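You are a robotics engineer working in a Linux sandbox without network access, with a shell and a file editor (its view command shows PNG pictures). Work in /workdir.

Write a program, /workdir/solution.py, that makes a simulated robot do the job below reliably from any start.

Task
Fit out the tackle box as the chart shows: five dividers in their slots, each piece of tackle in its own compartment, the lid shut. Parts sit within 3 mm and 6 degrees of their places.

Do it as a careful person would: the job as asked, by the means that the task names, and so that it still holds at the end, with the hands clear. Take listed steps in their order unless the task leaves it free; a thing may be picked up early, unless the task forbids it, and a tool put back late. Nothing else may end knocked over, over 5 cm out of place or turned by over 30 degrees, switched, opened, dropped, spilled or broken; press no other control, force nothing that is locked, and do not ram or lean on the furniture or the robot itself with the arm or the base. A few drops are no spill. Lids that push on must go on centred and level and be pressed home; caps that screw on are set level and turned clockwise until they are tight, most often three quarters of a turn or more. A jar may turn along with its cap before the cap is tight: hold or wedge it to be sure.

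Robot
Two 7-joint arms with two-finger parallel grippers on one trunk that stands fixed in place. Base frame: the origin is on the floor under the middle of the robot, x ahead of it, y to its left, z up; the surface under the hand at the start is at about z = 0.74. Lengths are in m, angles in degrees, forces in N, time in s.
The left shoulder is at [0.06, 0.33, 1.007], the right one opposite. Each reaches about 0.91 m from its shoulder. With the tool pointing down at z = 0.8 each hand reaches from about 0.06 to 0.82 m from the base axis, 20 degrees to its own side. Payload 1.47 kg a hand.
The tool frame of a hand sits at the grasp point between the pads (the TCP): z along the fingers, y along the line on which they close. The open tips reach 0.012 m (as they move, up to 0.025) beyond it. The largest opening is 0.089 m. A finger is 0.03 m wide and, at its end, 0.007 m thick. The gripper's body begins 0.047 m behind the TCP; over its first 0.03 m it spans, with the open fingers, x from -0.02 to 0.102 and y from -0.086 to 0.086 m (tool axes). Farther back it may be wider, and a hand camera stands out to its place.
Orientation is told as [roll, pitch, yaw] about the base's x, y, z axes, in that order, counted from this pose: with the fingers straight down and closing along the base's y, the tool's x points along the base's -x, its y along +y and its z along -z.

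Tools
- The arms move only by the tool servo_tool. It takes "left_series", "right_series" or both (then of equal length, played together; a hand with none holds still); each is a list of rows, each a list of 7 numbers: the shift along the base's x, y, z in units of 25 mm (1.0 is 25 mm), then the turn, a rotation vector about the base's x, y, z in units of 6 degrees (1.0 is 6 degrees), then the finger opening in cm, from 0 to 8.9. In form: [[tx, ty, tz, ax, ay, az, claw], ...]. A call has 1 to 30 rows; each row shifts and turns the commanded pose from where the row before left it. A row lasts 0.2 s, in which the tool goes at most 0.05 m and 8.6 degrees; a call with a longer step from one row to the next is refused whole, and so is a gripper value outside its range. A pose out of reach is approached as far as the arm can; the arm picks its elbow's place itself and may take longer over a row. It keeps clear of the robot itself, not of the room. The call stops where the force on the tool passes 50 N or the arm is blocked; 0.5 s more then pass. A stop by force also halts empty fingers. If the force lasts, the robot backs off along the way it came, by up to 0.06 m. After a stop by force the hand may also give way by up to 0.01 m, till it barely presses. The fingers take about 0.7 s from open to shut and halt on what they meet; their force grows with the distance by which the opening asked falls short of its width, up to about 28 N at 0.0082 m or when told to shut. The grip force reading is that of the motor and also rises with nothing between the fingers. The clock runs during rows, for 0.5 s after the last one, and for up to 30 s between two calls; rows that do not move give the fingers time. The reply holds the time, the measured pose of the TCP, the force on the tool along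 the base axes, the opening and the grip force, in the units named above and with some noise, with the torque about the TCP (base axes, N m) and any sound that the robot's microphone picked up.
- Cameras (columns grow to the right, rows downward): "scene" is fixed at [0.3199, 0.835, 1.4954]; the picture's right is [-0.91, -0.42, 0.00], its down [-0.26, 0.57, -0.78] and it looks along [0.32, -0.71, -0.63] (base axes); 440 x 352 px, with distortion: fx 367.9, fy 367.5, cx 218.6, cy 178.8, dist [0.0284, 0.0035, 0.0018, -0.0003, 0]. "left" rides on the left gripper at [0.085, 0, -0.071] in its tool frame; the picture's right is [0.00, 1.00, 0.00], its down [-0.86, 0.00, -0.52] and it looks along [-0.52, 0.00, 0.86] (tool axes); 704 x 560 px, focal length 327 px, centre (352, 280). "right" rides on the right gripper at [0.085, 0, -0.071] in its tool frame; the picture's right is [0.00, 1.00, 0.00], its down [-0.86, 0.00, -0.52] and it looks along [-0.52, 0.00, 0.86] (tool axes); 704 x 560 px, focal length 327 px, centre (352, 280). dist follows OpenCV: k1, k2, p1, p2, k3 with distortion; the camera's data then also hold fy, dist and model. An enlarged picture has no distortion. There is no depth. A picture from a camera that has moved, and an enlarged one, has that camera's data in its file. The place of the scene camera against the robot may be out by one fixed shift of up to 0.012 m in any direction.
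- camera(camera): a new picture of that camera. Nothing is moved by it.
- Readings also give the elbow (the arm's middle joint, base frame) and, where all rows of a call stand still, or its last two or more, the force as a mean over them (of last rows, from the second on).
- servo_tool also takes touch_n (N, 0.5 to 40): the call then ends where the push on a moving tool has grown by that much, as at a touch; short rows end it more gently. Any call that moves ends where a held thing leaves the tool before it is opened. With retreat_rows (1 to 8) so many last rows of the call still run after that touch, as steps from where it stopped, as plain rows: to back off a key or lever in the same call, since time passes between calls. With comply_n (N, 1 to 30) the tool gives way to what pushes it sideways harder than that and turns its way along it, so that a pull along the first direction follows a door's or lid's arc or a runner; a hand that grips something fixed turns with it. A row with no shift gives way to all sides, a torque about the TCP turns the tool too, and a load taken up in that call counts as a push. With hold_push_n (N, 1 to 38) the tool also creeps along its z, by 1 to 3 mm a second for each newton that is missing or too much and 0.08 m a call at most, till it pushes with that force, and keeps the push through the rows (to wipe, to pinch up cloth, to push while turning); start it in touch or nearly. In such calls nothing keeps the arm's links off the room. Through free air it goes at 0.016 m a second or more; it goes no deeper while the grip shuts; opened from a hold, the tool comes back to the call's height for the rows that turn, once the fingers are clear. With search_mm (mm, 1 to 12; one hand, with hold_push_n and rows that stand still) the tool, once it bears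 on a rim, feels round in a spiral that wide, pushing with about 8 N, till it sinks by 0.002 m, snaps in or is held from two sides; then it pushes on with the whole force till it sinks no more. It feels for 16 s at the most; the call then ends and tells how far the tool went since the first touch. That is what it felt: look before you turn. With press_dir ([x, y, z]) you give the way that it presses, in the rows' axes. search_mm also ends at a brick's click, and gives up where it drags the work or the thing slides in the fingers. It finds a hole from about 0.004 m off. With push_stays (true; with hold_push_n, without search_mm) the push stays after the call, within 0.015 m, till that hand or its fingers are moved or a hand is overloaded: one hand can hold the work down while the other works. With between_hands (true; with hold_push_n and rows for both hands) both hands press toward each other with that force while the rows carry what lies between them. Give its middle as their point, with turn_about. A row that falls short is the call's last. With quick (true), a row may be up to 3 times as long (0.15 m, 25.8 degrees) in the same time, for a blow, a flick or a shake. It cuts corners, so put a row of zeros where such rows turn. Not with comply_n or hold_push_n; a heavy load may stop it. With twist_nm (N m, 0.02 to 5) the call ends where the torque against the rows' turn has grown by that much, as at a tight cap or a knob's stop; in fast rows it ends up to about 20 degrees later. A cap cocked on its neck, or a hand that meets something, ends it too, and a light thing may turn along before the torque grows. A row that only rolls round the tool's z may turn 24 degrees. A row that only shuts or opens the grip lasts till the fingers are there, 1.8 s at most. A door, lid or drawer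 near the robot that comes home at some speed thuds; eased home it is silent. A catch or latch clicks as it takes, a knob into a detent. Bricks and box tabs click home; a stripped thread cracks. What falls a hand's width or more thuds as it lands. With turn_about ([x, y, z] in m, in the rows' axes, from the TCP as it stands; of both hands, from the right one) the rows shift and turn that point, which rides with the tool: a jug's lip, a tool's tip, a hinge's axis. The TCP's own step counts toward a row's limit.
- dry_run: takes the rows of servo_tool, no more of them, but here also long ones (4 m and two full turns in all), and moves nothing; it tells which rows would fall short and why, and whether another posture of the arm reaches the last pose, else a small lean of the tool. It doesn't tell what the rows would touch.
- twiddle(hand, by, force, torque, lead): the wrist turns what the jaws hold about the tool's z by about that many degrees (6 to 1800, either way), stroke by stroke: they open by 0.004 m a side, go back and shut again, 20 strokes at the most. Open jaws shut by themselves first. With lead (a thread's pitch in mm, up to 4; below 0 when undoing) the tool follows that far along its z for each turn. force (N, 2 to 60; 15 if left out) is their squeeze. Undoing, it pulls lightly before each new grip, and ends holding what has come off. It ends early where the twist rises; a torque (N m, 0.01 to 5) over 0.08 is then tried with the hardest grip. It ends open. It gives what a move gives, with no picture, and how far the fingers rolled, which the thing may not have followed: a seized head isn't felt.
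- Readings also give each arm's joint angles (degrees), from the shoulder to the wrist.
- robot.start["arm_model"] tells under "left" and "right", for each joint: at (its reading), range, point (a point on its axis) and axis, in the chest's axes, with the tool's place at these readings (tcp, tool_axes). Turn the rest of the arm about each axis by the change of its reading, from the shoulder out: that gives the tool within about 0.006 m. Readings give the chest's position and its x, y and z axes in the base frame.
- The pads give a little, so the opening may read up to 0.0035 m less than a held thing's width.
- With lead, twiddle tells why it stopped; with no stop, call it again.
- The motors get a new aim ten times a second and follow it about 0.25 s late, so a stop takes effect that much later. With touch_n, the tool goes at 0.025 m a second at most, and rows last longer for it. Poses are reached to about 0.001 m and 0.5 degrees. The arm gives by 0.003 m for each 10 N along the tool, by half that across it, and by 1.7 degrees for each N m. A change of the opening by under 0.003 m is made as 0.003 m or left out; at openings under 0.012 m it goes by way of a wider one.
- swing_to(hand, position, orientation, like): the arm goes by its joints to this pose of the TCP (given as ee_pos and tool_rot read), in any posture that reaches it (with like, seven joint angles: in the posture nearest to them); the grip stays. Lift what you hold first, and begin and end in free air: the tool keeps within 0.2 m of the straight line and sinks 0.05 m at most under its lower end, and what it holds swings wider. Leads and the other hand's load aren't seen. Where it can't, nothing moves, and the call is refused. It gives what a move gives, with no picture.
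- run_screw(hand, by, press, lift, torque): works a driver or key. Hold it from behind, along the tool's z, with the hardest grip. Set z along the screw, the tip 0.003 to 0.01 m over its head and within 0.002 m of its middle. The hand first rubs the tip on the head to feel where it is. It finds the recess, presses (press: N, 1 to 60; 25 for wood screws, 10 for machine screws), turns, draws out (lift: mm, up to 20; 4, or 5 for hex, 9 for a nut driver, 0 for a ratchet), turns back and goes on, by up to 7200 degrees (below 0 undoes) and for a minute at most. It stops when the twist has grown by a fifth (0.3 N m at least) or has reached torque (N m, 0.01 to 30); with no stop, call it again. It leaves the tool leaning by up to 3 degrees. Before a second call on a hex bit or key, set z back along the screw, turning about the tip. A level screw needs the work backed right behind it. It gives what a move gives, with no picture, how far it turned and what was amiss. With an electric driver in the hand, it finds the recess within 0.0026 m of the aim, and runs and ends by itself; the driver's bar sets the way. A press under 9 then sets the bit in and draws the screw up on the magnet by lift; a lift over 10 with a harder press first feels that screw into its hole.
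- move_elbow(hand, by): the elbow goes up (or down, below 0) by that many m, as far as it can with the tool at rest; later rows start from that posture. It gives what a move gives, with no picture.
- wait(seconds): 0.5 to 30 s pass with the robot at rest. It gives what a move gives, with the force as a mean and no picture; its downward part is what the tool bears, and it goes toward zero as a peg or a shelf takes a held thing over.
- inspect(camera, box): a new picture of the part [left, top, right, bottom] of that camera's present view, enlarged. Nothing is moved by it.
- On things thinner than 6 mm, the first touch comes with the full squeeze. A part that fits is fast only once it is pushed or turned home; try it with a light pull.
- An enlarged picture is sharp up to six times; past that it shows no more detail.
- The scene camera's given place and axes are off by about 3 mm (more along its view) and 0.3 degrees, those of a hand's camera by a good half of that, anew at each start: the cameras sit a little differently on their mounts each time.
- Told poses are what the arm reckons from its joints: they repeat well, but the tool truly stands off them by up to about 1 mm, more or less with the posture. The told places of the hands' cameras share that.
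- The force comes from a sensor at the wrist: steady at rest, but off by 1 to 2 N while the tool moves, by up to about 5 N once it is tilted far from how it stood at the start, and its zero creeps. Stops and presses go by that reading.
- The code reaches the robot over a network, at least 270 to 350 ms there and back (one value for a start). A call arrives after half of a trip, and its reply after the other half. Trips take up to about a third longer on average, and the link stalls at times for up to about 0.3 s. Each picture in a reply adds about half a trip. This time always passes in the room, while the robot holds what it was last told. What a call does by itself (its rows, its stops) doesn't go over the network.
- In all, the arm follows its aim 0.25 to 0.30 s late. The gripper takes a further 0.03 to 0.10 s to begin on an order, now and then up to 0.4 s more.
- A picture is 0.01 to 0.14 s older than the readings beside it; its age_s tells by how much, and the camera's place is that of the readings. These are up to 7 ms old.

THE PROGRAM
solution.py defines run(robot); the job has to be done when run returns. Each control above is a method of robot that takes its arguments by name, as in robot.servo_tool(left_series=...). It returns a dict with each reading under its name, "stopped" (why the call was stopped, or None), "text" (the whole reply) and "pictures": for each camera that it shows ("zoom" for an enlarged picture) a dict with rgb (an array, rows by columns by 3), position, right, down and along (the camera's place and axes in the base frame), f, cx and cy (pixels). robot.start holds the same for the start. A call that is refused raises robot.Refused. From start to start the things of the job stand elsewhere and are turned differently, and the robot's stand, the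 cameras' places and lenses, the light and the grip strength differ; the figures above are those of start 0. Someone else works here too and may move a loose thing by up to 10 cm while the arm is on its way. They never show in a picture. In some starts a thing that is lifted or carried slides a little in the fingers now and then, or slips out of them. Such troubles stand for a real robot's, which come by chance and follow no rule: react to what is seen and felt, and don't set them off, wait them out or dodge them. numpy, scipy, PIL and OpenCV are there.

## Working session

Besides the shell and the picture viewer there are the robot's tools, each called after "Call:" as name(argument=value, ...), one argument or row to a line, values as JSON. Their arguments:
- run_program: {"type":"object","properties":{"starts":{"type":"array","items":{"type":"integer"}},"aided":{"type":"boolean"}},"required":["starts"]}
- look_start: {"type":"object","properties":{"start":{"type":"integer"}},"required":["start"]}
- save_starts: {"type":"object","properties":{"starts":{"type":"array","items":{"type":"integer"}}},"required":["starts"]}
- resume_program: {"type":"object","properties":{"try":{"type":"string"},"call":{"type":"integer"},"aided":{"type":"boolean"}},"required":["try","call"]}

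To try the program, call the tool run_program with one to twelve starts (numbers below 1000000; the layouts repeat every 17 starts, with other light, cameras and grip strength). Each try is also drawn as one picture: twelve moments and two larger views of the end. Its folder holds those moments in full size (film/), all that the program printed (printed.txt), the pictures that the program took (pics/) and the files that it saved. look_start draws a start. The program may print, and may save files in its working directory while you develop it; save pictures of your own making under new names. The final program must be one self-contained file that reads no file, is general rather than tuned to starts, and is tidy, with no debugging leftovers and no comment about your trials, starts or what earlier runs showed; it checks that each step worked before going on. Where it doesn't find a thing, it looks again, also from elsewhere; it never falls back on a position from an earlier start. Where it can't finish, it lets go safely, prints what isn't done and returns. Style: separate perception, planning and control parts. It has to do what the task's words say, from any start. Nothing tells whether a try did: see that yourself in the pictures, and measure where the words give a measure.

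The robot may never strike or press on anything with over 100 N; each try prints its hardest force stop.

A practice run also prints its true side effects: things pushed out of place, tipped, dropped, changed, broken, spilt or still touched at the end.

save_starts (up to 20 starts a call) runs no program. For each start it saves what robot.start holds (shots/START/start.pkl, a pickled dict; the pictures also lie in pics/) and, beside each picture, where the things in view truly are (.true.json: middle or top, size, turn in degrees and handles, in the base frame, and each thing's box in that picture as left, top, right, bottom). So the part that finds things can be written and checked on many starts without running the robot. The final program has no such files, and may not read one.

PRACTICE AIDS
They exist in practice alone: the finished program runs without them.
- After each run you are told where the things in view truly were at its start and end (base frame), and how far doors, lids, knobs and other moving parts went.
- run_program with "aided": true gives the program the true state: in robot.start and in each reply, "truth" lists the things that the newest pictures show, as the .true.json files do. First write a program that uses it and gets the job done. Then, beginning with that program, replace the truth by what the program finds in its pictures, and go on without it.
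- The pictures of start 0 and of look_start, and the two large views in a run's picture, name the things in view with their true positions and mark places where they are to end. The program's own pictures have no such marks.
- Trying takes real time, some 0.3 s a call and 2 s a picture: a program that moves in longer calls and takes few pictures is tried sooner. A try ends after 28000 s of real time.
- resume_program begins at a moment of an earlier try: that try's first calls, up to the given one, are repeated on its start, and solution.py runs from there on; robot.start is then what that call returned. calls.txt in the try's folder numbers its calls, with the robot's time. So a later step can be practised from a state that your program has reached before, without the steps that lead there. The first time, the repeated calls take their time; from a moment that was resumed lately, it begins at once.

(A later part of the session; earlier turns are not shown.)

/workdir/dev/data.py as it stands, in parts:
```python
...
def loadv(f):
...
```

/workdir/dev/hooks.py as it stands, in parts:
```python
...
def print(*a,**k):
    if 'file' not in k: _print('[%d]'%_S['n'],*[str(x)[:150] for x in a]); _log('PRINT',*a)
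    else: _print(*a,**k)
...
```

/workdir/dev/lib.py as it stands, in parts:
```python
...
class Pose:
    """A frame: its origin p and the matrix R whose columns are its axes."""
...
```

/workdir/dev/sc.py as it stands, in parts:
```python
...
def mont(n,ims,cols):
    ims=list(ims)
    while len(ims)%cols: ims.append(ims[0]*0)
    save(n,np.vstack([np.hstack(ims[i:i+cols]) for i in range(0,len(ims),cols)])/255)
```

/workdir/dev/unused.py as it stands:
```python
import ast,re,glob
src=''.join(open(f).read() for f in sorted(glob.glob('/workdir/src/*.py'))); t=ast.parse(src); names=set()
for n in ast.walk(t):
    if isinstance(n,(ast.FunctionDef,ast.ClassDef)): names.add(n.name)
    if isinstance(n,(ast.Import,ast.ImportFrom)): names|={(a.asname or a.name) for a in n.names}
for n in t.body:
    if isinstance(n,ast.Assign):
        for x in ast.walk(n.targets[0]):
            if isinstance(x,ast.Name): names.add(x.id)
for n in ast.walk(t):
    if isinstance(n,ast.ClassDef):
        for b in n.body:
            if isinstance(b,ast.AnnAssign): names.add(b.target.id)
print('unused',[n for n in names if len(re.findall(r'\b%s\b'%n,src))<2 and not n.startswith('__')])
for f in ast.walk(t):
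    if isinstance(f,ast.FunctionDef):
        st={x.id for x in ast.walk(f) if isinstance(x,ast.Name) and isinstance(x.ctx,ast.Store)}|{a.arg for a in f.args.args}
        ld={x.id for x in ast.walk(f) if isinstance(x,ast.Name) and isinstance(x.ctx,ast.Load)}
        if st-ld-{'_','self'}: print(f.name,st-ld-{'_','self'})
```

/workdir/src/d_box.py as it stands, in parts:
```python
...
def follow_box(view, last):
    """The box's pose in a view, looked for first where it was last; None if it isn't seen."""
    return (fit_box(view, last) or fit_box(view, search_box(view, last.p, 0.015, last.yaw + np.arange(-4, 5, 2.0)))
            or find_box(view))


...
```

```bash
cd /workdir && grep -n "" runs/050_start311/log.txt | sed -n '/\[307 /,/\[321 /p' | cut -c1-200; ls runs/050_start311/v31*; cat src/d_box.py; cat > dev/t_a.py <<'E'
from t_drop import *
ims=[]
for f in sorted(glob.glob('runs/050_start311/v31?.pkl')):
    v=loadv(f); b=follow_box(v,Pose(*v.d['box'])); print(f,v.side,b and b.p,[t['centre'] for t in v.d['truth'] if t['name']=='tackle box'])
    ims.append(cv2.resize((np.clip(v.rgb,0,1)**.7*255).astype(np.uint8),(470,374)))
mont('dev/a.png',ims,3)
E
python3 dev/t_a.py
```

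```text
93:[307 632s] picked gap 0.0223
94:[319 667s] PRINT Setback: the box is out of sight.
95:[321 675s]   reply ["stopped in row 6 (right hand): the force on the tool changed by as much as was asked; the commanded pose now lies on the row's l
runs/050_start311/v314.pkl
runs/050_start311/v318.pkl
runs/050_start311/v319.pkl

# ---- The box ---------------------------------------------------------------------------------------------------------

def rim_stations():
    """Points on the middle lines of the walls' tops, clear of the ribs, and the directions across those lines."""
    long_walls = grid(lane_x(np.arange(LANES + 1) - 0.5), slot_y(np.arange(SLOTS + 1) + 0.5), [-0.008, 0.008])
    end_walls = grid(lane_x(np.arange(LANES)), np.array([-1, 1]) * (BOX_HALF[1] - WALL / 2), [-0.016, 0, 0.016])
    points = [(x, y + along, 0) for x, y, along in long_walls] + [(x + along, y, 0) for x, y, along in end_walls]
    across = [(1, 0, 0)] * len(long_walls) + [(0, 1, 0)] * len(end_walls)
    return np.array(points, float), np.array(across, float)


RIM_POINTS, RIM_ACROSS = rim_stations()


def box_green(view):
    return view.colour((60, 170), (0.12, 0.75), (0.08, 1))


def rim_brightness(view):
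    """An image in which the walls' tops stand out from both the walls' sides and the wood around."""
    return view.rgb[..., 1] - 0.45 * view.rgb[..., 0]


def search_box(view, middle, reach, yaws, cell=0.0015):
    """The pose near a given middle at which the pattern of the walls' tops fits the picture best."""
    brightness, green = np.log(np.maximum(rim_brightness(view), 0.02)), box_green(view)
    steps = np.arange(-reach - 0.13, reach + 0.13, cell)
    plane = np.pad(grid(steps, steps), ((0, 0), (0, 1))).reshape(len(steps), len(steps), 3)
    wall, size = round(WALL / cell), np.round(2 * BOX_HALF / cell).astype(int)
    best = (-np.inf, None)
    for yaw in yaws:
        points = level_pose(*middle[:2], RIM_Z, yaw).apply(plane)
        level, inside = view.sample(brightness, points), view.sample(green, points)
        score = 0.15 * ndimage.uniform_filter(inside, size)
        for axis, walls in enumerate((np.unique(RIM_POINTS[RIM_ACROSS[:, k] > 0, k]) for k in (0, 1))):
            ridge = level - (np.roll(level, wall, axis) + np.roll(level, -wall, axis)) / 2
            lines = ndimage.uniform_filter1d(np.clip(ridge, -0.3, 0.3) * inside, size[1 - axis], 1 - axis)
            score = score + sum(np.roll(lines, -round(offset / cell), axis) for offset in walls) / len(walls)
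        score[np.abs(plane).max(-1) > reach] = -np.inf
        index = np.unravel_index(score.argmax(), score.shape)
        if score[index] > best[0]:
            best = (score[index], Pose(points[index], spin(yaw)))
    return best[1]


def measure_rim(view, box, reach):
    """Which rim stations are found within reach of where they are expected, and at which pixels."""
    step, half = 0.0001, round(WALL / 2 / 0.0001)
    offsets = np.arange(-reach - WALL, reach + WALL + step / 2, step)
    along = RIM_ACROSS[:, [1, 0, 2]]
    points = (RIM_POINTS[:, None, None] + RIM_ACROSS[:, None, None] * offsets[:, None, None]
              + along[:, None, None] * np.linspace(-0.004, 0.004, 7)[:, None])
    profile = view.sample(rim_brightness(view), box.apply(points), np.nan).mean(2)
    slope = ndimage.gaussian_filter1d(profile, 2, axis=1, order=1)
    response = np.nan_to_num(slope[:, half:-3 * half] - slope[:, 3 * half:-half])
    peak = response.argmax(1)
    found = box.apply(RIM_POINTS + RIM_ACROSS * offsets[2 * half + peak][:, None])
    good = (peak > 0) & (peak < response.shape[1] - 1) & (response.max(1) > 0.002) & np.isfinite(profile).all(1)
    return good & (view.sample(box_green(view), found) > 0.5), view.project(found)


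def rim_misfit(view, box, good, pixels):
    """How far, in mm, the found stations lie off the walls of a box at that pose."""
    return 1000 * ((box.local(view.on_level(pixels, box.p[2])) - RIM_POINTS) * RIM_ACROSS).sum(1)[good]


def outline_agrees(view, box):
    """Whether the green ends at each of the box's sides; its walls alone also fit when a whole lane off."""
    body = Block.spanning((*-BOX_HALF, -BOX_HEIGHT), (*BOX_HALF, 0), box).grown(0.002)
    ground = view.colour((0, 45), (0, 0.54), (0.12, 1)) | view.colour((0, 360), (0, 0.08), (0.3, 1))
    green = box_green(view) & (view.sat > 0.2)
    lines = [(-0.003, 0.0), (0.0, -0.016), (0.005, -BOX_HEIGHT), *((out, 0.0) for out in (0.005, 0.015, 0.03, 0.045))]
    for axis, sign, (out, height) in product((0, 1), (-1, 1), lines):
        points = grid([sign * (BOX_HALF[axis] + out)], np.linspace(-0.95, 0.95, 24) * BOX_HALF[1 - axis], [height])
        points = box.apply(points[:, [axis, 1 - axis, 2]])
        shown = ~view.hidden(view.project(points), view.depth(points))
        if out > 0:
            shown &= body.entry(view.camera.p, points - view.camera.p) == np.inf
        if shown.sum() > 4 and view.sample(green if out > 0 else ground, points[shown]).mean() > 0.7:
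            return False
    return True


def fit_box(view, guess):
    """The box's pose refined from a close guess, or None where too little of the rim agrees."""
    values = np.array([*guess.p * 1000, guess.yaw])

    def pose(v):
        return level_pose(*v[:3] / 1000, v[3])

    for reach in (0.004, 0.002, 0.001):
        good, pixels = measure_rim(view, pose(values), reach)
        if good.sum() < 12:
            return None
        values = least_squares(lambda v: np.append(rim_misfit(view, pose(v), good, pixels), (v[2] - RIM_Z * 1000) / 10),
                               values, loss="cauchy", f_scale=reach * 250).x
    agree = RIM_POINTS[good][np.abs(rim_misfit(view, pose(values), good, pixels)) < 0.5]
    at_ends = np.abs(agree[:, 1]) > BOX_HALF[1] - WALL
    if len(agree) < 22 or at_ends.sum() < 3 or len(np.unique(agree[~at_ends, 0])) < 3:
        return None
    return pose(values) if outline_agrees(view, pose(values)) else None


def find_box(view):
    """The box's pose from the whole picture, or None."""
    mask = cv2.morphologyEx((box_green(view) & (view.sat > 0.2)).astype(np.uint8), cv2.MORPH_OPEN, np.ones((7, 7)))
    _, _, stats, middles = cv2.connectedComponentsWithStats(mask)
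    for index in 1 + np.argsort(-stats[1:, cv2.CC_STAT_AREA])[:2]:
        rough = search_box(view, view.on_level(middles[index], RIM_Z - 0.01), 0.09, np.arange(-45, 46, 2.0))
        for lanes in (0, 1, -1):
            box = fit_box(view, rough.shifted(lanes * LANE_PITCH * rough.R[:, 0]))
            if box is not None:
                return box
    return None


def follow_box(view, last):
    """The box's pose in a view, looked for first where it was last; None if it isn't seen."""
    return (fit_box(view, last) or fit_box(view, search_box(view, last.p, 0.015, last.yaw + np.arange(-4, 5, 2.0)))
            or find_box(view))


def rims_agree(views, box):
    return all((np.abs(rim_misfit(view, box, *measure_rim(view, box, 0.001))) < 0.5).sum() >= 20 for view in views)


def calibrate_mount(views, boxes):
    """The camera's mount error that makes several views of the box agree, and the box's pose."""
    measured = [measure_rim(view, box, 0.001) for view, box in zip(views, boxes)]

    def unpack(v):
        return Pose(v[:3] / 1000, turn(v[3:6])), level_pose(v[6] / 1000, v[7] / 1000, RIM_Z, v[8])

    def misfit(v):
        error, box = unpack(v)
        for view in views:
            view.camera = view.told @ error
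        parts = [rim_misfit(view, box, *found) for view, found in zip(views, measured)]
        return np.concatenate(parts + [v[:3] / 10, v[3:6] * 2])

    start = np.array([0, 0, 0, 0, 0, 0, *boxes[0].p[:2] * 1000, boxes[0].yaw])
    rough = least_squares(misfit, start, loss="soft_l1", f_scale=0.5).x
    return unpack(least_squares(misfit, rough, loss="cauchy", f_scale=0.4).x)

runs/050_start311/v314.pkl left [0.48234207 0.03410383 0.77599109] [[0.484, 0.033, 0.758]]
runs/050_start311/v318.pkl left None [[0.484, 0.033, 0.758]]
runs/050_start311/v319.pkl right None [[0.484, 0.033, 0.758]]
```

View /workdir/dev/a.png

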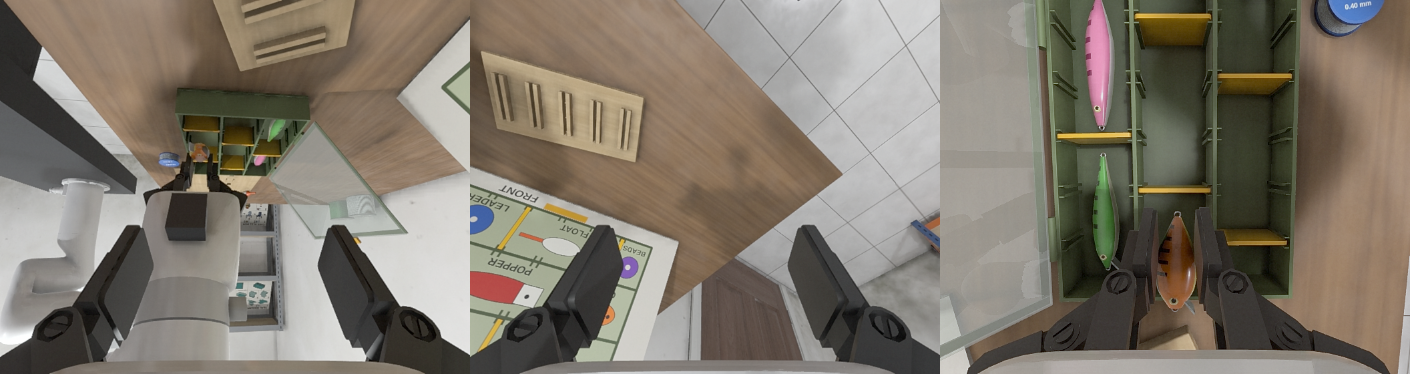

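```bash
cd /workdir && cat src/f_chart.py && cat src/*.py > solution.py && awk 'length>120' solution.py; python3 dev/unused.py; python3 -m pyflakes solution.py 2>&1 | head; grep -n -i "open(\|truth\|pickle\|debug\|start [0-9]\|trial" solution.py; grep -n "print(" solution.py; python3 -c "import solution" ; wc solution.py; cp solution.py dev/final_a.py; cat dev/meas.py
```

```text
# ---- The chart -------------------------------------------------------------------------------------------------------

PALE_GREEN = ((60, 130), (0.08, 0.42), (0.3, 1))


@dataclass(frozen=True)
class Compartment:
    """The part of a lane between two slots; head is +1 where the thing in it points to the left, else -1."""
    lane: int
    left: int
    right: int
    head: int = 1

    @property
    def ends(self):
        return np.array([slot_y(self.right) + DIVIDER.half[1] * (self.right <= SLOTS),
                         slot_y(self.left) - DIVIDER.half[1] * (self.left > 0)])

    @property
    def middle(self):
        return np.array([lane_x(self.lane), self.ends.mean(), 0.0])

    @property
    def half(self):
        return np.array([LANE_PITCH - WALL, np.ptp(self.ends)]) / 2


@dataclass(frozen=True, eq=False)
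class Chart:
    """What the chart asks for, and the room that it takes up."""
    slots: list
    compartments: dict
    block: Block


def drawing_corners(view):
    """The corners of each pale green four-sided drawing in the picture."""
    green = cv2.morphologyEx(view.colour(*PALE_GREEN).astype(np.uint8), cv2.MORPH_OPEN, disc(1))
    for contour in cv2.findContours(cv2.morphologyEx(green, cv2.MORPH_CLOSE, disc(5)), cv2.RETR_EXTERNAL,
                                    cv2.CHAIN_APPROX_NONE)[0]:
        hull = cv2.convexHull(contour)
        corners = cv2.approxPolyDP(hull, 0.03 * cv2.arcLength(hull, True), True)[:, 0]
        if len(corners) == 4 and cv2.contourArea(contour) > max(5000, 0.7 * cv2.contourArea(hull)):
            yield sharpen_corners(corners.astype(float), contour[:, 0].astype(float))


def sharpen_corners(corners, contour):
    """Where the lines meet that fit the contour along each of the four sides."""
    lines = []
    for start, end in zip(corners, np.roll(corners, -1, 0)):
        offsets = np.abs((contour - start) @ (unit(end - start)[::-1] * [1, -1]))
        *along, x, y = cv2.fitLine(contour[offsets < 4].astype(np.float32), cv2.DIST_HUBER, 0, 0.01, 0.01)[:, 0]
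        lines.append(np.cross([x, y, 1], [x + along[0], y + along[1], 1]))
    meetings = np.cross(np.roll(lines, 1, 0), lines)
    return meetings[:, :2] / meetings[:, 2:]


def read_drawing(view, corners):
    """The slots and compartments in a drawing whose corners are front right, front left, back left, back right."""
    outline = (BOX_HALF - WALL) * [[-1, -1], [-1, 1], [1, 1], [1, -1]]
    to_picture = cv2.getPerspectiveTransform(outline.astype(np.float32), corners.astype(np.float32))

    def shown(mask, middle, half):
        points = grid(*(np.arange(m - h, m + h, 0.0005) for m, h in zip(middle, half)))
        columns, rows = cv2.perspectiveTransform(points[None], to_picture)[0].T
        return points, ndimage.map_coordinates(mask.astype(np.uint8), [rows, columns], order=0) > 0

    def solid(mask):
        return cv2.morphologyEx(mask.astype(np.uint8), cv2.MORPH_OPEN, disc(2))

    def has_divider(lane, slot):
        left, on, right = (shown(yellow, (lane_x(lane), slot_y(slot) + aside), (0.018, half))[1].mean()
                           for aside, half in ((0.009, 0.002), (0.0, 0.005), (-0.009, 0.002)))
        return on > 0.12 + 2 * min(left, right)

    def leftward(kind, ink, cell):
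        """Above 0 where a thing's head is drawn to the left: its eye, the popper's blunt end, not the float's tip."""
        area = cell.middle[:2], cell.half - 0.002
        points, body = shown(ink, *area)
        spread = (points - points[body].mean(0)) / points[body].std(0)
        if kind is POPPER:
            return -np.mean(spread[body, 1] ** 3)
        if kind is FLOAT:
            return -np.sum(shown(view.colour((0, 35), (0.35, 1)), *area)[1] * (points[:, 1] - cell.middle[1]))
        dark = shown(view.val < 0.6 * np.median(view.val[ink > 0]), *area)[1]
        return np.sum(spread[dark & (np.linalg.norm(spread, axis=1) < 1.7), 1])

    inside = cv2.fillConvexPoly(np.zeros(view.val.shape), corners.astype(np.int32), 1) > 0
    level, tint = np.median(view.val[inside]), np.median(view.sat[inside & view.colour(*PALE_GREEN)])
    yellow = view.colour((30, 64), (0.12 + 1.3 * tint, 1), (0.3, 1))
    if shown(yellow, (-BOX_HALF[0] - 0.006, 0), (0.006, 0.015))[1].mean() < 0.25:
        return None
    slots = [place for place in product(range(LANES), range(1, SLOTS + 1)) if has_divider(*place)]
    cells = []
    for lane in range(LANES):
        ends = [0, *(slot for row, slot in slots if row == lane), SLOTS + 1]
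        cells += [Compartment(lane, left, right) for left, right in zip(ends, ends[1:])]
    plain = {FLOAT: (view.val > 0.8 * level) & (view.sat < 0.2) & ~view.colour((50, 140), (0.6 * tint, 1)),
             SINKER: (view.val < 0.82 * level) & (view.sat < 0.25) & ~view.colour(*PALE_GREEN),
             CRANK: view.colour((19, 52), (0.4, 1), (0.2, 1))}
    inks = [solid(plain.get(kind, view.colour(*kind.colour))) for kind in TACKLE]
    areas = np.array([[shown(ink, cell.middle[:2], cell.half - 0.002)[1].sum() for cell in cells] for ink in inks])
    kinds, places = linear_sum_assignment(-np.sqrt(areas))
    if len(kinds) < len(TACKLE) or areas[kinds, places].min() < 150:
        return None
    return slots, {kind: replace(cells[place], head=1 if leftward(kind, ink, cells[place]) >= 0 else -1)
                   for kind, ink, place in zip(TACKLE, inks, places)}


def chart_block(view, corners):
    """The room that the chart and its stand take up."""
    outline = np.pad(DRAWING_HALF * [[-1, -1], [-1, 1], [1, 1], [1, -1]], ((0, 0), (0, 1)))
    _, rotation, position = cv2.solvePnP(outline, (corners - view.centre) / view.focal, np.eye(3), None,
                                         flags=cv2.SOLVEPNP_IPPE)
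    sheet = view.camera @ Pose(position[:, 0], cv2.Rodrigues(rotation)[0])
    return Block.spanning((-0.15, -0.205, 0.003), (0.165, 0.205, -0.03), sheet)


def read_chart(view):
    """The chart, or None where the view doesn't show all of it clearly."""
    for corners in drawing_corners(view):
        sides = np.linspace(corners, np.roll(corners, 1, 0), 12).reshape(-1, 2)
        if view.hidden(sides + 0.03 * (sides - corners.mean(0)), 0.2).any():
            continue
        if cv2.contourArea(corners.astype(np.float32), oriented=True) < 0:
            corners = corners[::-1]
        for turned in (np.roll(corners, steps, 0) for steps in range(4)):
            reading = read_drawing(view, turned)
            if reading and len(reading[0]) == DIVIDER_COUNT:
                return Chart(*reading, chart_block(view, turned))
    return None
unused ['run']
python3.13: No module named pyflakes
2711:            print(f"Setback: {setback}.")
2879:        print(f"Not done: {'; '.join(undone)}." if undone else "The tackle box is fitted out and shut.")
  2887  16727 142664 solution.py
"""lines: start | box x y yaw | 5 dividers x y yaw | name x y yaw ...  (mm)"""
import sys; sys.path.insert(0,'/workdir/dev')
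from lib import *
SL=[(0,1),(1,2),(2,3),(0,4),(1,5)]
CELL=dict(mi=(2,0,3),pe=(2,3,6),cr=(1,0,2),po=(1,2,5),si=(1,5,6),tu=(0,0,1),fl=(0,1,4),sp=(0,4,6))
for l in sys.stdin:
    if not l.strip(): continue
    s,b,d,t=l.split('|'); b=[float(x) for x in b.split()]; box=level_pose(b[0]/1000,b[1]/1000,RIM_Z,b[2]+90)
    d=np.array(d.split(),float).reshape(-1,3); errs=[];got=set()
    for x,y,yaw in d:
        e,sl=min((np.linalg.norm(divider_seat(box,*sl).p[:2]*1000-[x,y]),sl) for sl in SL); got.add(sl); errs.append((e,abs(wrap(yaw-b[2],180))))
    out=[]
    for w in t.split(','):
        w=w.split(); lane,a,c=CELL[w[0]]; o=box.local([float(w[1])/1000,float(w[2])/1000,0])[:2]*1000-[lane_x(lane)*1000,(slot_y(a)+slot_y(c))*500]
        out.append('%s %.0f,%.0f'%(w[0],*o)+(' y%.0f'%wrap(float(w[3])-b[2]) if len(w)>3 else ''))
    print(s,'slots',len(got),'div max %.1fmm %.0fdeg |'%tuple(np.max(errs,0)),' | '.join(out))
```

Call:
run_program(
  starts=[400,401,402,403,404,405,406,407,408,409,410,411],
)

```text
start 400: the program ran to its end; ended at 894 s after 464 calls; force stops 0; side effects: none; picture: runs/052_start400/film.png
truly, at the start (base frame, m): tackle box middle [0.645, -0.085, 0.758], turned -101.0 degrees; yellow divider middle [0.615, 0.25, 0.767], turned -90.0 degrees; yellow divider middle [0.615, 0.21, 0.767], turned -90.0 degrees; yellow divider middle [0.615, 0.17, 0.767], turned -90.0 degrees; yellow divider middle [0.615, 0.13, 0.767], turned -90.0 degrees; yellow divider middle [0.615, 0.09, 0.767], turned -90.0 degrees; green minnow lure middle [0.458, -0.174, 0.748], turned -73.0 degrees; pink pencil lure middle [0.621, -0.336, 0.76], turned -97.0 degrees; orange crank lure middle [0.597, -0.453, 0.76], turned -97.0 degrees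; red popper lure middle [0.733, -0.396, 0.76], turned 159.0 degrees; bell sinker middle [0.65, -0.46, 0.763], turned -97.0 degrees; purple bead tub middle [0.456, -0.518, 0.751], turned 144.0 degrees; white float middle [0.503, -0.426, 0.751], turned -175.0 degrees; blue leader spool middle [0.465, -0.267, 0.748], turned -164.0 degrees; tackle board middle [0.64, -0.389, 0.75], turned -97.0 degrees; divider board middle [0.615, 0.17, 0.75], turned -90.0 degrees
truly, at the end (base frame, m): tackle box middle [0.641, -0.084, 0.758], turned -102.0 degrees; yellow divider middle [0.605, 0.002, 0.759], turned -102.0 degrees; yellow divider middle [0.649, -0.047, 0.759], turned -103.0 degrees; yellow divider middle [0.694, -0.095, 0.759], turned -102.0 degrees; yellow divider middle [0.581, -0.109, 0.759], turned -102.0 degrees; yellow divider middle [0.626, -0.158, 0.759], turned -102.0 degrees; green minnow lure middle [0.706, -0.037, 0.752], turned -102.0 degrees; pink pencil lure middle [0.683, -0.15, 0.752], turned -104.0 degrees; orange crank lure middle [0.658, -0.008, 0.752], turned -102.0 degrees; red popper lure middle [0.637, -0.103, 0.752], turned -103.0 degrees; purple bead tub middle [0.611, 0.021, 0.755], turned 84.0 degrees; white float middle [0.593, -0.054, 0.752], turned -102.0 degrees; blue leader spool middle [0.572, -0.147, 0.752], turned -56.0 degrees; tackle board middle [0.64, -0.389, 0.75], turned -97.0 degrees
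truly, parts that move: tackle box lid turns from 0 (shut) to 125 (open) degrees: 125 at the start, -0 to 125 on the way, -0 at the end
The tackle box is fitted out and shut.

start 401: the program ran to its end; ended at 1037 s after 492 calls; force stops 0; side effects: none; picture: runs/052_start401/film.png
truly, at the start (base frame, m): tackle box middle [0.481, -0.006, 0.758], turned -93.0 degrees; yellow divider middle [0.467, 0.344, 0.767], turned -96.0 degrees; yellow divider middle [0.463, 0.304, 0.767], turned -96.0 degrees; yellow divider middle [0.459, 0.264, 0.767], turned -96.0 degrees; yellow divider middle [0.455, 0.225, 0.767], turned -96.0 degrees; yellow divider middle [0.451, 0.185, 0.767], turned -96.0 degrees; green minnow lure middle [0.293, -0.26, 0.748], turned 103.0 degrees; pink pencil lure middle [0.44, -0.235, 0.76], turned -90.0 degrees; orange crank lure middle [0.43, -0.354, 0.76], turned -90.0 degrees; red popper lure middle [0.438, -0.441, 0.748], turned -60.0 degrees; bell sinker middle [0.483, -0.355, 0.763], turned -90.0 degrees; purple bead tub middle [0.592, -0.297, 0.751], turned -78.0 degrees; white float middle [0.615, -0.413, 0.748], turned 64.0 degrees; blue leader spool middle [0.598, -0.178, 0.748], turned 120.0 degrees; tackle box lid middle [0.615, -0.014, 0.847], turned to 125.0 degrees (shut 0.0, open 125.0); tackle board middle [0.465, -0.285, 0.75], turned -90.0 degrees
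truly, at the end (base frame, m): tackle box middle [0.471, -0.002, 0.758], turned -95.0 degrees; yellow divider middle [0.424, 0.078, 0.759], turned -95.0 degrees; yellow divider middle [0.475, 0.036, 0.759], turned -95.0 degrees; yellow divider middle [0.525, -0.006, 0.759], turned 86.0 degrees; yellow divider middle [0.415, -0.035, 0.759], turned -95.0 degrees; yellow divider middle [0.465, -0.077, 0.759], turned -95.0 degrees; green minnow lure middle [0.53, 0.05, 0.752], turned -97.0 degrees; pink pencil lure middle [0.521, -0.064, 0.752], turned -96.0 degrees; orange crank lure middle [0.478, 0.075, 0.752], turned -95.0 degrees; red popper lure middle [0.47, -0.02, 0.752], turned -95.0 degrees; purple bead tub middle [0.426, 0.095, 0.755], turned 146.0 degrees; white float middle [0.418, 0.02, 0.752], turned -94.0 degrees; blue leader spool middle [0.411, -0.073, 0.752], turned 70.0 degrees; tackle board middle [0.465, -0.285, 0.75], turned -90.0 degrees; divider board middle [0.459, 0.266, 0.75], turned -96.0 degrees; chart middle [0.736, 0.325, 0.873], turned -82.0 degrees
truly, parts that move: tackle box lid turns from 0 (shut) to 125 (open) degrees: 125 at the start, -0 to 125 on the way, -0 at the end
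Setback: the fingers missed the pencil.
The tackle box is fitted out and shut.

start 402: the program ran to its end; ended at 958 s after 520 calls; force stops 0; side effects: none; picture: runs/052_start402/film.png
truly, at the start (base frame, m): tackle box middle [0.638, -0.003, 0.758], turned -93.0 degrees; yellow divider middle [0.605, 0.333, 0.767], turned -91.0 degrees; yellow divider middle [0.604, 0.293, 0.767], turned -91.0 degrees; yellow divider middle [0.604, 0.253, 0.767], turned -91.0 degrees; yellow divider middle [0.603, 0.213, 0.767], turned -91.0 degrees; yellow divider middle [0.602, 0.173, 0.767], turned -91.0 degrees; green minnow lure middle [0.463, -0.209, 0.748], turned 131.0 degrees; pink pencil lure middle [0.614, -0.234, 0.76], turned -96.0 degrees; orange crank lure middle [0.591, -0.351, 0.76], turned -96.0 degrees; red popper lure middle [0.763, -0.297, 0.748], turned -96.0 degrees; bell sinker middle [0.644, -0.358, 0.763], turned -96.0 degrees; purple bead tub middle [0.448, -0.291, 0.751], turned -151.0 degrees; white float middle [0.486, -0.133, 0.748], turned 177.0 degrees; blue leader spool middle [0.736, -0.415, 0.758], turned 115.0 degrees; tackle board middle [0.633, -0.286, 0.75], turned -96.0 degrees; divider board middle [0.604, 0.253, 0.75], turned -91.0 degrees
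truly, at the end (base frame, m): tackle box middle [0.631, -0.006, 0.758], turned -92.0 degrees; yellow divider middle [0.579, 0.071, 0.759], turned -92.0 degrees; yellow divider middle [0.632, 0.032, 0.759], turned -91.0 degrees; yellow divider middle [0.686, -0.007, 0.759], turned 88.0 degrees; yellow divider middle [0.576, -0.042, 0.759], turned -92.0 degrees; yellow divider middle [0.629, -0.081, 0.759], turned -91.0 degrees; green minnow lure middle [0.685, 0.05, 0.752], turned -92.0 degrees; pink pencil lure middle [0.686, -0.064, 0.752], turned -93.0 degrees; orange crank lure middle [0.635, 0.071, 0.752], turned -92.0 degrees; red popper lure middle [0.63, -0.024, 0.752], turned -90.0 degrees; purple bead tub middle [0.58, 0.089, 0.755], turned -170.0 degrees; white float middle [0.577, 0.016, 0.752], turned -92.0 degrees; blue leader spool middle [0.576, -0.08, 0.752], turned 132.0 degrees; divider board middle [0.604, 0.247, 0.75], turned -91.0 degrees; tackle board middle [0.633, -0.286, 0.75], turned -96.0 degrees
truly, parts that move: tackle box lid turns from 0 (shut) to 125 (open) degrees: 125 at the start, -0 to 125 on the way, -0 at the end
The tackle box is fitted out and shut.

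start 403: the program ran to its end; ended at 1074 s after 538 calls; force stops 0; side effects: none; picture: runs/052_start403/film.png
truly, at the start (base frame, m): tackle box middle [0.57, 0.017, 0.758], turned -93.0 degrees; yellow divider middle [0.566, 0.338, 0.767], turned -92.0 degrees; yellow divider middle [0.564, 0.298, 0.767], turned -92.0 degrees; yellow divider middle [0.563, 0.258, 0.767], turned -92.0 degrees; yellow divider middle [0.561, 0.218, 0.767], turned -92.0 degrees; yellow divider middle [0.56, 0.178, 0.767], turned -92.0 degrees; green minnow lure middle [0.723, -0.165, 0.748], turned -32.0 degrees; pink pencil lure middle [0.54, -0.235, 0.76], turned -90.0 degrees; orange crank lure middle [0.53, -0.354, 0.76], turned -90.0 degrees; red popper lure middle [0.709, -0.313, 0.748], turned 81.0 degrees; bell sinker middle [0.583, -0.355, 0.763], turned -90.0 degrees; purple bead tub middle [0.411, -0.241, 0.751], turned 105.0 degrees; white float middle [0.434, -0.383, 0.751], turned -175.0 degrees; blue leader spool middle [0.624, -0.426, 0.748], turned 40.0 degrees; tackle box lid middle [0.705, 0.01, 0.847], turned to 125.0 degrees (shut 0.0, open 125.0); divider board middle [0.563, 0.258, 0.75], turned -92.0 degrees
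truly, at the end (base frame, m): tackle box middle [0.568, 0.016, 0.758], turned -93.0 degrees; yellow divider middle [0.518, 0.093, 0.759], turned -93.0 degrees; yellow divider middle [0.57, 0.053, 0.759], turned -93.0 degrees; yellow divider middle [0.622, 0.013, 0.759], turned 88.0 degrees; yellow divider middle [0.512, -0.019, 0.759], turned -93.0 degrees; yellow divider middle [0.564, -0.06, 0.759], turned -93.0 degrees; green minnow lure middle [0.625, 0.07, 0.752], turned -94.0 degrees; pink pencil lure middle [0.621, -0.042, 0.752], turned -92.0 degrees; orange crank lure middle [0.572, 0.091, 0.752], turned -94.0 degrees; red popper lure middle [0.567, -0.004, 0.752], turned -95.0 degrees; purple bead tub middle [0.519, 0.113, 0.755], turned -155.0 degrees; white float middle [0.512, 0.039, 0.752], turned -93.0 degrees; blue leader spool middle [0.509, -0.058, 0.752], turned 112.0 degrees; tackle board middle [0.565, -0.285, 0.75], turned -90.0 degrees; divider board middle [0.563, 0.258, 0.75], turned -92.0 degrees
truly, parts that move: tackle box lid turns from 0 (shut) to 125 (open) degrees: 125 at the start, -0 to 125 on the way, -0 at the end
Setback: the fingers missed the popper.
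The tackle box is fitted out and shut.

start 404: the program ran to its end; ended at 985 s after 472 calls; force stops 0; side effects: none; picture: runs/052_start404/film.png
truly, at the start (base frame, m): tackle box middle [0.635, 0.07, 0.758], turned -99.0 degrees; yellow divider middle [0.624, 0.396, 0.767], turned -89.0 degrees; yellow divider middle [0.624, 0.356, 0.767], turned -89.0 degrees; yellow divider middle [0.625, 0.316, 0.767], turned -89.0 degrees; yellow divider middle [0.625, 0.276, 0.767], turned -89.0 degrees; yellow divider middle [0.625, 0.236, 0.767], turned -89.0 degrees; green minnow lure middle [0.473, -0.232, 0.748], turned -120.0 degrees; pink pencil lure middle [0.588, -0.162, 0.76], turned -89.0 degrees; orange crank lure middle [0.579, -0.281, 0.76], turned -89.0 degrees; red popper lure middle [0.456, -0.044, 0.748], turned 119.0 degrees; bell sinker middle [0.632, -0.281, 0.763], turned -89.0 degrees; purple bead tub middle [0.702, -0.224, 0.763], turned -108.0 degrees; white float middle [0.709, -0.352, 0.748], turned -145.0 degrees; blue leader spool middle [0.518, -0.333, 0.758], turned 172.0 degrees; tackle board middle [0.614, -0.212, 0.75], turned -89.0 degrees; divider board middle [0.625, 0.316, 0.75], turned -89.0 degrees
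truly, at the end (base frame, m): tackle box middle [0.629, 0.071, 0.758], turned -100.0 degrees; yellow divider middle [0.589, 0.155, 0.759], turned -100.0 degrees; yellow divider middle [0.636, 0.108, 0.759], turned -100.0 degrees; yellow divider middle [0.683, 0.062, 0.759], turned 80.0 degrees; yellow divider middle [0.57, 0.043, 0.759], turned -100.0 degrees; yellow divider middle [0.617, -0.003, 0.759], turned -100.0 degrees; green minnow lure middle [0.692, 0.119, 0.752], turned -97.0 degrees; pink pencil lure middle [0.673, 0.005, 0.752], turned -99.0 degrees; orange crank lure middle [0.643, 0.149, 0.752], turned -99.0 degrees; red popper lure middle [0.627, 0.054, 0.752], turned -99.0 degrees; purple bead tub middle [0.593, 0.174, 0.755], turned 18.0 degrees; white float middle [0.58, 0.1, 0.752], turned -99.0 degrees; blue leader spool middle [0.565, 0.005, 0.752], turned 71.0 degrees; divider board middle [0.625, 0.32, 0.75], turned -89.0 degrees; tackle board middle [0.614, -0.212, 0.75], turned -89.0 degrees
truly, parts that move: tackle box lid turns from 0 (shut) to 125 (open) degrees: 125 at the start, -0 to 125 on the way, -0 at the end
The tackle box is fitted out and shut.

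start 405: the program ran to its end; ended at 890 s after 440 calls; force stops 0; side effects: none; picture: runs/052_start405/film.png
truly, at the start (base frame, m): tackle box middle [0.541, 0.023, 0.758], turned -83.0 degrees; yellow divider middle [0.538, 0.349, 0.767], turned -96.0 degrees; yellow divider middle [0.534, 0.309, 0.767], turned -96.0 degrees; yellow divider middle [0.53, 0.269, 0.767], turned -96.0 degrees; yellow divider middle [0.526, 0.229, 0.767], turned -96.0 degrees; yellow divider middle [0.522, 0.19, 0.767], turned -96.0 degrees; green minnow lure middle [0.621, -0.241, 0.76], turned 101.0 degrees; pink pencil lure middle [0.49, -0.235, 0.76], turned -90.0 degrees; orange crank lure middle [0.48, -0.354, 0.76], turned -90.0 degrees; red popper lure middle [0.372, -0.103, 0.748], turned 8.0 degrees; bell sinker middle [0.533, -0.355, 0.763], turned -90.0 degrees; purple bead tub middle [0.656, -0.33, 0.751], turned 122.0 degrees; white float middle [0.471, -0.47, 0.748], turned 83.0 degrees; blue leader spool middle [0.691, -0.153, 0.748], turned -3.0 degrees; tackle box lid middle [0.675, 0.038, 0.847], turned to 125.0 degrees (shut 0.0, open 125.0); divider board middle [0.53, 0.269, 0.75], turned -96.0 degrees
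truly, at the end (base frame, m): tackle box middle [0.535, 0.017, 0.758], turned -82.0 degrees; yellow divider middle [0.472, 0.085, 0.759], turned -82.0 degrees; yellow divider middle [0.531, 0.054, 0.759], turned -82.0 degrees; yellow divider middle [0.589, 0.024, 0.759], turned 98.0 degrees; yellow divider middle [0.487, -0.027, 0.759], turned -83.0 degrees; yellow divider middle [0.545, -0.058, 0.759], turned -82.0 degrees; green minnow lure middle [0.581, 0.081, 0.752], turned -81.0 degrees; pink pencil lure middle [0.598, -0.033, 0.752], turned -84.0 degrees; orange crank lure middle [0.525, 0.093, 0.752], turned -80.0 degrees; red popper lure middle [0.537, -0.001, 0.752], turned -81.0 degrees; purple bead tub middle [0.469, 0.103, 0.755], turned 35.0 degrees; white float middle [0.479, 0.029, 0.752], turned -82.0 degrees; blue leader spool middle [0.492, -0.065, 0.752], turned 91.0 degrees; tackle board middle [0.515, -0.285, 0.75], turned -90.0 degrees; divider board middle [0.529, 0.264, 0.75], turned -96.0 degrees
truly, parts that move: tackle box lid turns from 0 (shut) to 125 (open) degrees: 125 at the start, -0 to 125 on the way, -0 at the end
The tackle box is fitted out and shut.

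start 406: the program ran to its end; ended at 1262 s after 614 calls; force stops 0; side effects: none; picture: runs/052_start406/film.png
truly, at the start (base frame, m): tackle box middle [0.631, -0.041, 0.758], turned -110.0 degrees; yellow divider middle [0.615, 0.3, 0.767], turned -90.0 degrees; yellow divider middle [0.615, 0.26, 0.767], turned -90.0 degrees; yellow divider middle [0.615, 0.22, 0.767], turned -90.0 degrees; yellow divider middle [0.615, 0.18, 0.767], turned -90.0 degrees; yellow divider middle [0.615, 0.14, 0.767], turned -90.0 degrees; green minnow lure middle [0.479, -0.428, 0.748], turned -90.0 degrees; pink pencil lure middle [0.59, -0.285, 0.76], turned -90.0 degrees; orange crank lure middle [0.58, -0.404, 0.76], turned -90.0 degrees; red popper lure middle [0.746, -0.366, 0.748], turned 95.0 degrees; bell sinker middle [0.633, -0.405, 0.763], turned -90.0 degrees; purple bead tub middle [0.464, -0.145, 0.751], turned -125.0 degrees; white float middle [0.776, -0.233, 0.748], turned -29.0 degrees; blue leader spool middle [0.53, -0.335, 0.76], turned -128.0 degrees; tackle board middle [0.615, -0.335, 0.75], turned -90.0 degrees; divider board middle [0.615, 0.22, 0.75], turned -90.0 degrees
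truly, at the end (base frame, m): tackle box middle [0.627, -0.041, 0.758], turned -111.0 degrees; yellow divider middle [0.604, 0.048, 0.759], turned -111.0 degrees; yellow divider middle [0.641, -0.006, 0.759], turned -111.0 degrees; yellow divider middle [0.678, -0.06, 0.759], turned 69.0 degrees; yellow divider middle [0.564, -0.057, 0.759], turned -111.0 degrees; yellow divider middle [0.601, -0.112, 0.759], turned -111.0 degrees; green minnow lure middle [0.696, -0.006, 0.752], turned -111.0 degrees; pink pencil lure middle [0.659, -0.113, 0.752], turned -111.0 degrees; orange crank lure middle [0.654, 0.031, 0.752], turned -109.0 degrees; red popper lure middle [0.62, -0.058, 0.752], turned -111.0 degrees; bell sinker middle [0.593, -0.132, 0.755], turned 132.0 degrees; purple bead tub middle [0.61, 0.066, 0.755], turned 168.0 degrees; white float middle [0.583, -0.005, 0.752], turned -111.0 degrees; blue leader spool middle [0.548, -0.093, 0.752], turned 45.0 degrees; tackle board middle [0.615, -0.335, 0.75], turned -90.0 degrees; divider board middle [0.615, 0.222, 0.75], turned -90.0 degrees
truly, parts that move: tackle box lid turns from 0 (shut) to 125 (open) degrees: 125 at the start, -0 to 125 on the way, -0 at the end
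Setback: the divider can't be put down as it sits in the fingers.
Setback: the fingers missed the popper.
The tackle box is fitted out and shut.

start 407: the program ran to its end; ended at 940 s after 471 calls; force stops 0; side effects: none; picture: runs/052_start407/film.png
truly, at the start (base frame, m): tackle box middle [0.593, -0.033, 0.758], turned -89.0 degrees; yellow divider middle [0.534, 0.339, 0.767], turned -80.0 degrees; yellow divider middle [0.54, 0.299, 0.767], turned -80.0 degrees; yellow divider middle [0.547, 0.26, 0.767], turned -80.0 degrees; yellow divider middle [0.554, 0.22, 0.767], turned -80.0 degrees; yellow divider middle [0.561, 0.181, 0.767], turned -80.0 degrees; green minnow lure middle [0.689, -0.442, 0.748], turned 4.0 degrees; pink pencil lure middle [0.54, -0.235, 0.76], turned -90.0 degrees; orange crank lure middle [0.53, -0.354, 0.76], turned -90.0 degrees; red popper lure middle [0.615, -0.212, 0.762], turned -117.0 degrees; bell sinker middle [0.583, -0.355, 0.763], turned -90.0 degrees; purple bead tub middle [0.459, -0.088, 0.751], turned 39.0 degrees; white float middle [0.749, -0.36, 0.748], turned 135.0 degrees; blue leader spool middle [0.459, -0.374, 0.76], turned -92.0 degrees; tackle board middle [0.565, -0.285, 0.75], turned -90.0 degrees; divider board middle [0.547, 0.26, 0.75], turned -80.0 degrees
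truly, at the end (base frame, m): tackle box middle [0.588, -0.031, 0.758], turned -89.0 degrees; yellow divider middle [0.533, 0.043, 0.759], turned -89.0 degrees; yellow divider middle [0.588, 0.006, 0.759], turned -89.0 degrees; yellow divider middle [0.643, -0.03, 0.759], turned 92.0 degrees; yellow divider middle [0.536, -0.07, 0.759], turned -89.0 degrees; yellow divider middle [0.591, -0.107, 0.759], turned -89.0 degrees; green minnow lure middle [0.64, 0.027, 0.752], turned -89.0 degrees; pink pencil lure middle [0.644, -0.085, 0.752], turned -87.0 degrees; orange crank lure middle [0.587, 0.045, 0.752], turned -89.0 degrees; red popper lure middle [0.589, -0.049, 0.752], turned -89.0 degrees; purple bead tub middle [0.532, 0.062, 0.755], turned -7.0 degrees; white float middle [0.534, -0.014, 0.752], turned -88.0 degrees; blue leader spool middle [0.537, -0.108, 0.752], turned -75.0 degrees; tackle board middle [0.565, -0.285, 0.75], turned -90.0 degrees; divider board middle [0.547, 0.262, 0.75], turned -80.0 degrees
truly, parts that move: tackle box lid turns from 0 (shut) to 125 (open) degrees: 125 at the start, -0 to 125 on the way, -0 at the end
Setback: the fingers missed the popper.
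The tackle box is fitted out and shut.

start 408: the program ran to its end; ended at 1030 s after 509 calls; force stops 0; side effects: none; picture: runs/052_start408/film.png
truly, at the start (base frame, m): tackle box middle [0.63, 0.005, 0.758], turned -94.0 degrees; yellow divider middle [0.643, 0.327, 0.767], turned -82.0 degrees; yellow divider middle [0.648, 0.287, 0.767], turned -82.0 degrees; yellow divider middle [0.654, 0.248, 0.767], turned -82.0 degrees; yellow divider middle [0.659, 0.208, 0.767], turned -82.0 degrees; yellow divider middle [0.665, 0.169, 0.767], turned -82.0 degrees; green minnow lure middle [0.466, -0.227, 0.749], turned -89.0 degrees; pink pencil lure middle [0.59, -0.235, 0.76], turned -90.0 degrees; orange crank lure middle [0.58, -0.354, 0.76], turned -90.0 degrees; red popper lure middle [0.588, -0.42, 0.748], turned -178.0 degrees; bell sinker middle [0.633, -0.355, 0.763], turned -90.0 degrees; purple bead tub middle [0.515, -0.374, 0.763], turned 89.0 degrees; white float middle [0.76, -0.193, 0.748], turned 115.0 degrees; blue leader spool middle [0.687, -0.174, 0.76], turned 151.0 degrees; tackle board middle [0.615, -0.285, 0.75], turned -90.0 degrees
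truly, at the end (base frame, m): tackle box middle [0.626, 0.003, 0.758], turned -95.0 degrees; yellow divider middle [0.578, 0.083, 0.759], turned -95.0 degrees; yellow divider middle [0.629, 0.04, 0.759], turned -94.0 degrees; yellow divider middle [0.68, -0.001, 0.759], turned -95.0 degrees; yellow divider middle [0.569, -0.031, 0.759], turned -95.0 degrees; yellow divider middle [0.62, -0.072, 0.759], turned 85.0 degrees; green minnow lure middle [0.685, 0.057, 0.753], turned -94.0 degrees; pink pencil lure middle [0.677, -0.057, 0.752], turned -93.0 degrees; orange crank lure middle [0.633, 0.082, 0.752], turned -96.0 degrees; red popper lure middle [0.625, -0.015, 0.752], turned -95.0 degrees; purple bead tub middle [0.58, 0.103, 0.755], turned -51.0 degrees; white float middle [0.573, 0.026, 0.752], turned -94.0 degrees; blue leader spool middle [0.566, -0.068, 0.752], turned 102.0 degrees; tackle board middle [0.615, -0.285, 0.75], turned -90.0 degrees; divider board middle [0.654, 0.245, 0.75], turned -82.0 degrees
truly, parts that move: tackle box lid turns from 0 (shut) to 125 (open) degrees: 125 at the start, -0 to 125 on the way, -0 at the end
Setback: the divider can't be put down as it sits in the fingers.
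Setback: the popper has moved.
The tackle box is fitted out and shut.

start 409: the program ran to its end; ended at 910 s after 466 calls; force stops 0; side effects: none; picture: runs/052_start409/film.png
truly, at the start (base frame, m): tackle box middle [0.592, -0.021, 0.758], turned -90.0 degrees; yellow divider middle [0.565, 0.3, 0.767], turned -90.0 degrees; yellow divider middle [0.565, 0.26, 0.767], turned -90.0 degrees; yellow divider middle [0.565, 0.22, 0.767], turned -90.0 degrees; yellow divider middle [0.565, 0.18, 0.767], turned -90.0 degrees; yellow divider middle [0.565, 0.14, 0.767], turned -90.0 degrees; green minnow lure middle [0.432, -0.373, 0.748], turned -76.0 degrees; pink pencil lure middle [0.54, -0.285, 0.76], turned -90.0 degrees; orange crank lure middle [0.53, -0.404, 0.76], turned -90.0 degrees; red popper lure middle [0.522, -0.494, 0.748], turned 38.0 degrees; bell sinker middle [0.583, -0.405, 0.763], turned -90.0 degrees; purple bead tub middle [0.405, -0.122, 0.751], turned -123.0 degrees; white float middle [0.703, -0.292, 0.749], turned -170.0 degrees; blue leader spool middle [0.68, -0.417, 0.758], turned 121.0 degrees; tackle board middle [0.565, -0.335, 0.75], turned -90.0 degrees; divider board middle [0.565, 0.22, 0.75], turned -90.0 degrees
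truly, at the end (base frame, m): tackle box middle [0.588, -0.019, 0.758], turned -93.0 degrees; yellow divider middle [0.538, 0.059, 0.759], turned -93.0 degrees; yellow divider middle [0.59, 0.019, 0.759], turned -93.0 degrees; yellow divider middle [0.643, -0.021, 0.759], turned 88.0 degrees; yellow divider middle [0.533, -0.054, 0.759], turned -93.0 degrees; yellow divider middle [0.585, -0.094, 0.759], turned -93.0 degrees; green minnow lure middle [0.645, 0.036, 0.752], turned -91.0 degrees; pink pencil lure middle [0.643, -0.077, 0.752], turned -95.0 degrees; orange crank lure middle [0.593, 0.061, 0.752], turned -95.0 degrees; red popper lure middle [0.587, -0.039, 0.752], turned -93.0 degrees; purple bead tub middle [0.539, 0.079, 0.755], turned -173.0 degrees; white float middle [0.536, 0.003, 0.752], turned -93.0 degrees; blue leader spool middle [0.531, -0.091, 0.752], turned -58.0 degrees; tackle board middle [0.565, -0.335, 0.75], turned -90.0 degrees; divider board middle [0.565, 0.224, 0.75], turned -90.0 degrees
truly, parts that move: tackle box lid turns from 0 (shut) to 125 (open) degrees: 125 at the start, -0 to 125 on the way, -0 at the end
Setback: the float has moved.
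The tackle box is fitted out and shut.

start 410: the program ran to its end; ended at 926 s after 486 calls; force stops 0; side effects: none; picture: runs/052_start410/film.png
truly, at the start (base frame, m): tackle box middle [0.518, 0.013, 0.758], turned -85.0 degrees; yellow divider middle [0.523, 0.347, 0.767], turned -101.0 degrees; yellow divider middle [0.515, 0.308, 0.767], turned -101.0 degrees; yellow divider middle [0.508, 0.269, 0.767], turned -101.0 degrees; yellow divider middle [0.5, 0.23, 0.767], turned -101.0 degrees; yellow divider middle [0.492, 0.19, 0.767], turned -101.0 degrees; green minnow lure middle [0.434, -0.44, 0.748], turned 11.0 degrees; pink pencil lure middle [0.49, -0.235, 0.76], turned -90.0 degrees; orange crank lure middle [0.48, -0.354, 0.76], turned -90.0 degrees; red popper lure middle [0.379, -0.087, 0.748], turned -86.0 degrees; bell sinker middle [0.533, -0.355, 0.763], turned -90.0 degrees; purple bead tub middle [0.43, -0.183, 0.763], turned -149.0 degrees; white float middle [0.671, -0.182, 0.748], turned 26.0 degrees; blue leader spool middle [0.598, -0.442, 0.748], turned -54.0 degrees; tackle box lid middle [0.652, 0.025, 0.847], turned to 125.0 degrees (shut 0.0, open 125.0); divider board middle [0.508, 0.269, 0.75], turned -101.0 degrees
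truly, at the end (base frame, m): tackle box middle [0.514, 0.012, 0.758], turned -83.0 degrees; yellow divider middle [0.451, 0.08, 0.759], turned -83.0 degrees; yellow divider middle [0.509, 0.049, 0.759], turned -83.0 degrees; yellow divider middle [0.567, 0.018, 0.759], turned 97.0 degrees; yellow divider middle [0.465, -0.033, 0.759], turned -83.0 degrees; yellow divider middle [0.523, -0.063, 0.759], turned -83.0 degrees; green minnow lure middle [0.561, 0.073, 0.752], turned -83.0 degrees; pink pencil lure middle [0.574, -0.037, 0.752], turned -82.0 degrees; orange crank lure middle [0.503, 0.087, 0.752], turned -83.0 degrees; red popper lure middle [0.516, -0.006, 0.752], turned -82.0 degrees; purple bead tub middle [0.45, 0.099, 0.755], turned 178.0 degrees; white float middle [0.457, 0.023, 0.752], turned -83.0 degrees; blue leader spool middle [0.47, -0.07, 0.752], turned -179.0 degrees; tackle board middle [0.515, -0.285, 0.75], turned -90.0 degrees; divider board middle [0.508, 0.269, 0.75], turned -101.0 degrees; chart middle [0.752, 0.372, 0.873], turned -91.0 degrees
truly, parts that move: tackle box lid turns from 0 (shut) to 125 (open) degrees: 125 at the start, -0 to 125 on the way, -0 at the end
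The tackle box is fitted out and shut.

start 411: the program ran to its end; ended at 949 s after 484 calls; force stops 0; side effects: none; picture: runs/052_start411/film.png
truly, at the start (base frame, m): tackle box middle [0.54, 0.051, 0.758], turned -77.0 degrees; yellow divider middle [0.514, 0.399, 0.767], turned -85.0 degrees; yellow divider middle [0.518, 0.359, 0.767], turned -85.0 degrees; yellow divider middle [0.521, 0.319, 0.767], turned -85.0 degrees; yellow divider middle [0.524, 0.279, 0.767], turned -85.0 degrees; yellow divider middle [0.528, 0.239, 0.767], turned -85.0 degrees; green minnow lure middle [0.646, -0.149, 0.748], turned -78.0 degrees; pink pencil lure middle [0.49, -0.185, 0.76], turned -90.0 degrees; orange crank lure middle [0.48, -0.304, 0.76], turned -90.0 degrees; red popper lure middle [0.414, -0.217, 0.76], turned -168.0 degrees; bell sinker middle [0.533, -0.305, 0.763], turned -90.0 degrees; purple bead tub middle [0.655, -0.228, 0.751], turned 74.0 degrees; white float middle [0.372, -0.096, 0.748], turned 59.0 degrees; blue leader spool middle [0.633, -0.306, 0.757], turned 167.0 degrees; tackle board middle [0.515, -0.235, 0.75], turned -90.0 degrees; tackle box lid middle [0.671, 0.08, 0.847], turned to 125.0 degrees (shut 0.0, open 125.0)
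truly, at the end (base frame, m): tackle box middle [0.535, 0.052, 0.758], turned -78.0 degrees; yellow divider middle [0.466, 0.114, 0.759], turned -78.0 degrees; yellow divider middle [0.526, 0.089, 0.759], turned -78.0 degrees; yellow divider middle [0.587, 0.063, 0.759], turned 103.0 degrees; yellow divider middle [0.49, 0.004, 0.759], turned -78.0 degrees; yellow divider middle [0.551, -0.022, 0.759], turned -78.0 degrees; green minnow lure middle [0.575, 0.12, 0.752], turned -76.0 degrees; pink pencil lure middle [0.6, 0.009, 0.752], turned -78.0 degrees; orange crank lure middle [0.516, 0.129, 0.752], turned -74.0 degrees; red popper lure middle [0.538, 0.036, 0.752], turned -77.0 degrees; purple bead tub middle [0.461, 0.132, 0.755], turned -50.0 degrees; white float middle [0.477, 0.058, 0.752], turned -79.0 degrees; blue leader spool middle [0.498, -0.033, 0.752], turned -179.0 degrees; divider board middle [0.521, 0.322, 0.75], turned -85.0 degrees; tackle board middle [0.515, -0.235, 0.75], turned -90.0 degrees
truly, parts that move: tackle box lid turns from 0 (shut) to 125 (open) degrees: 125 at the start, -0 to 125 on the way, -0 at the end
The tackle box is fitted out and shut.
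```

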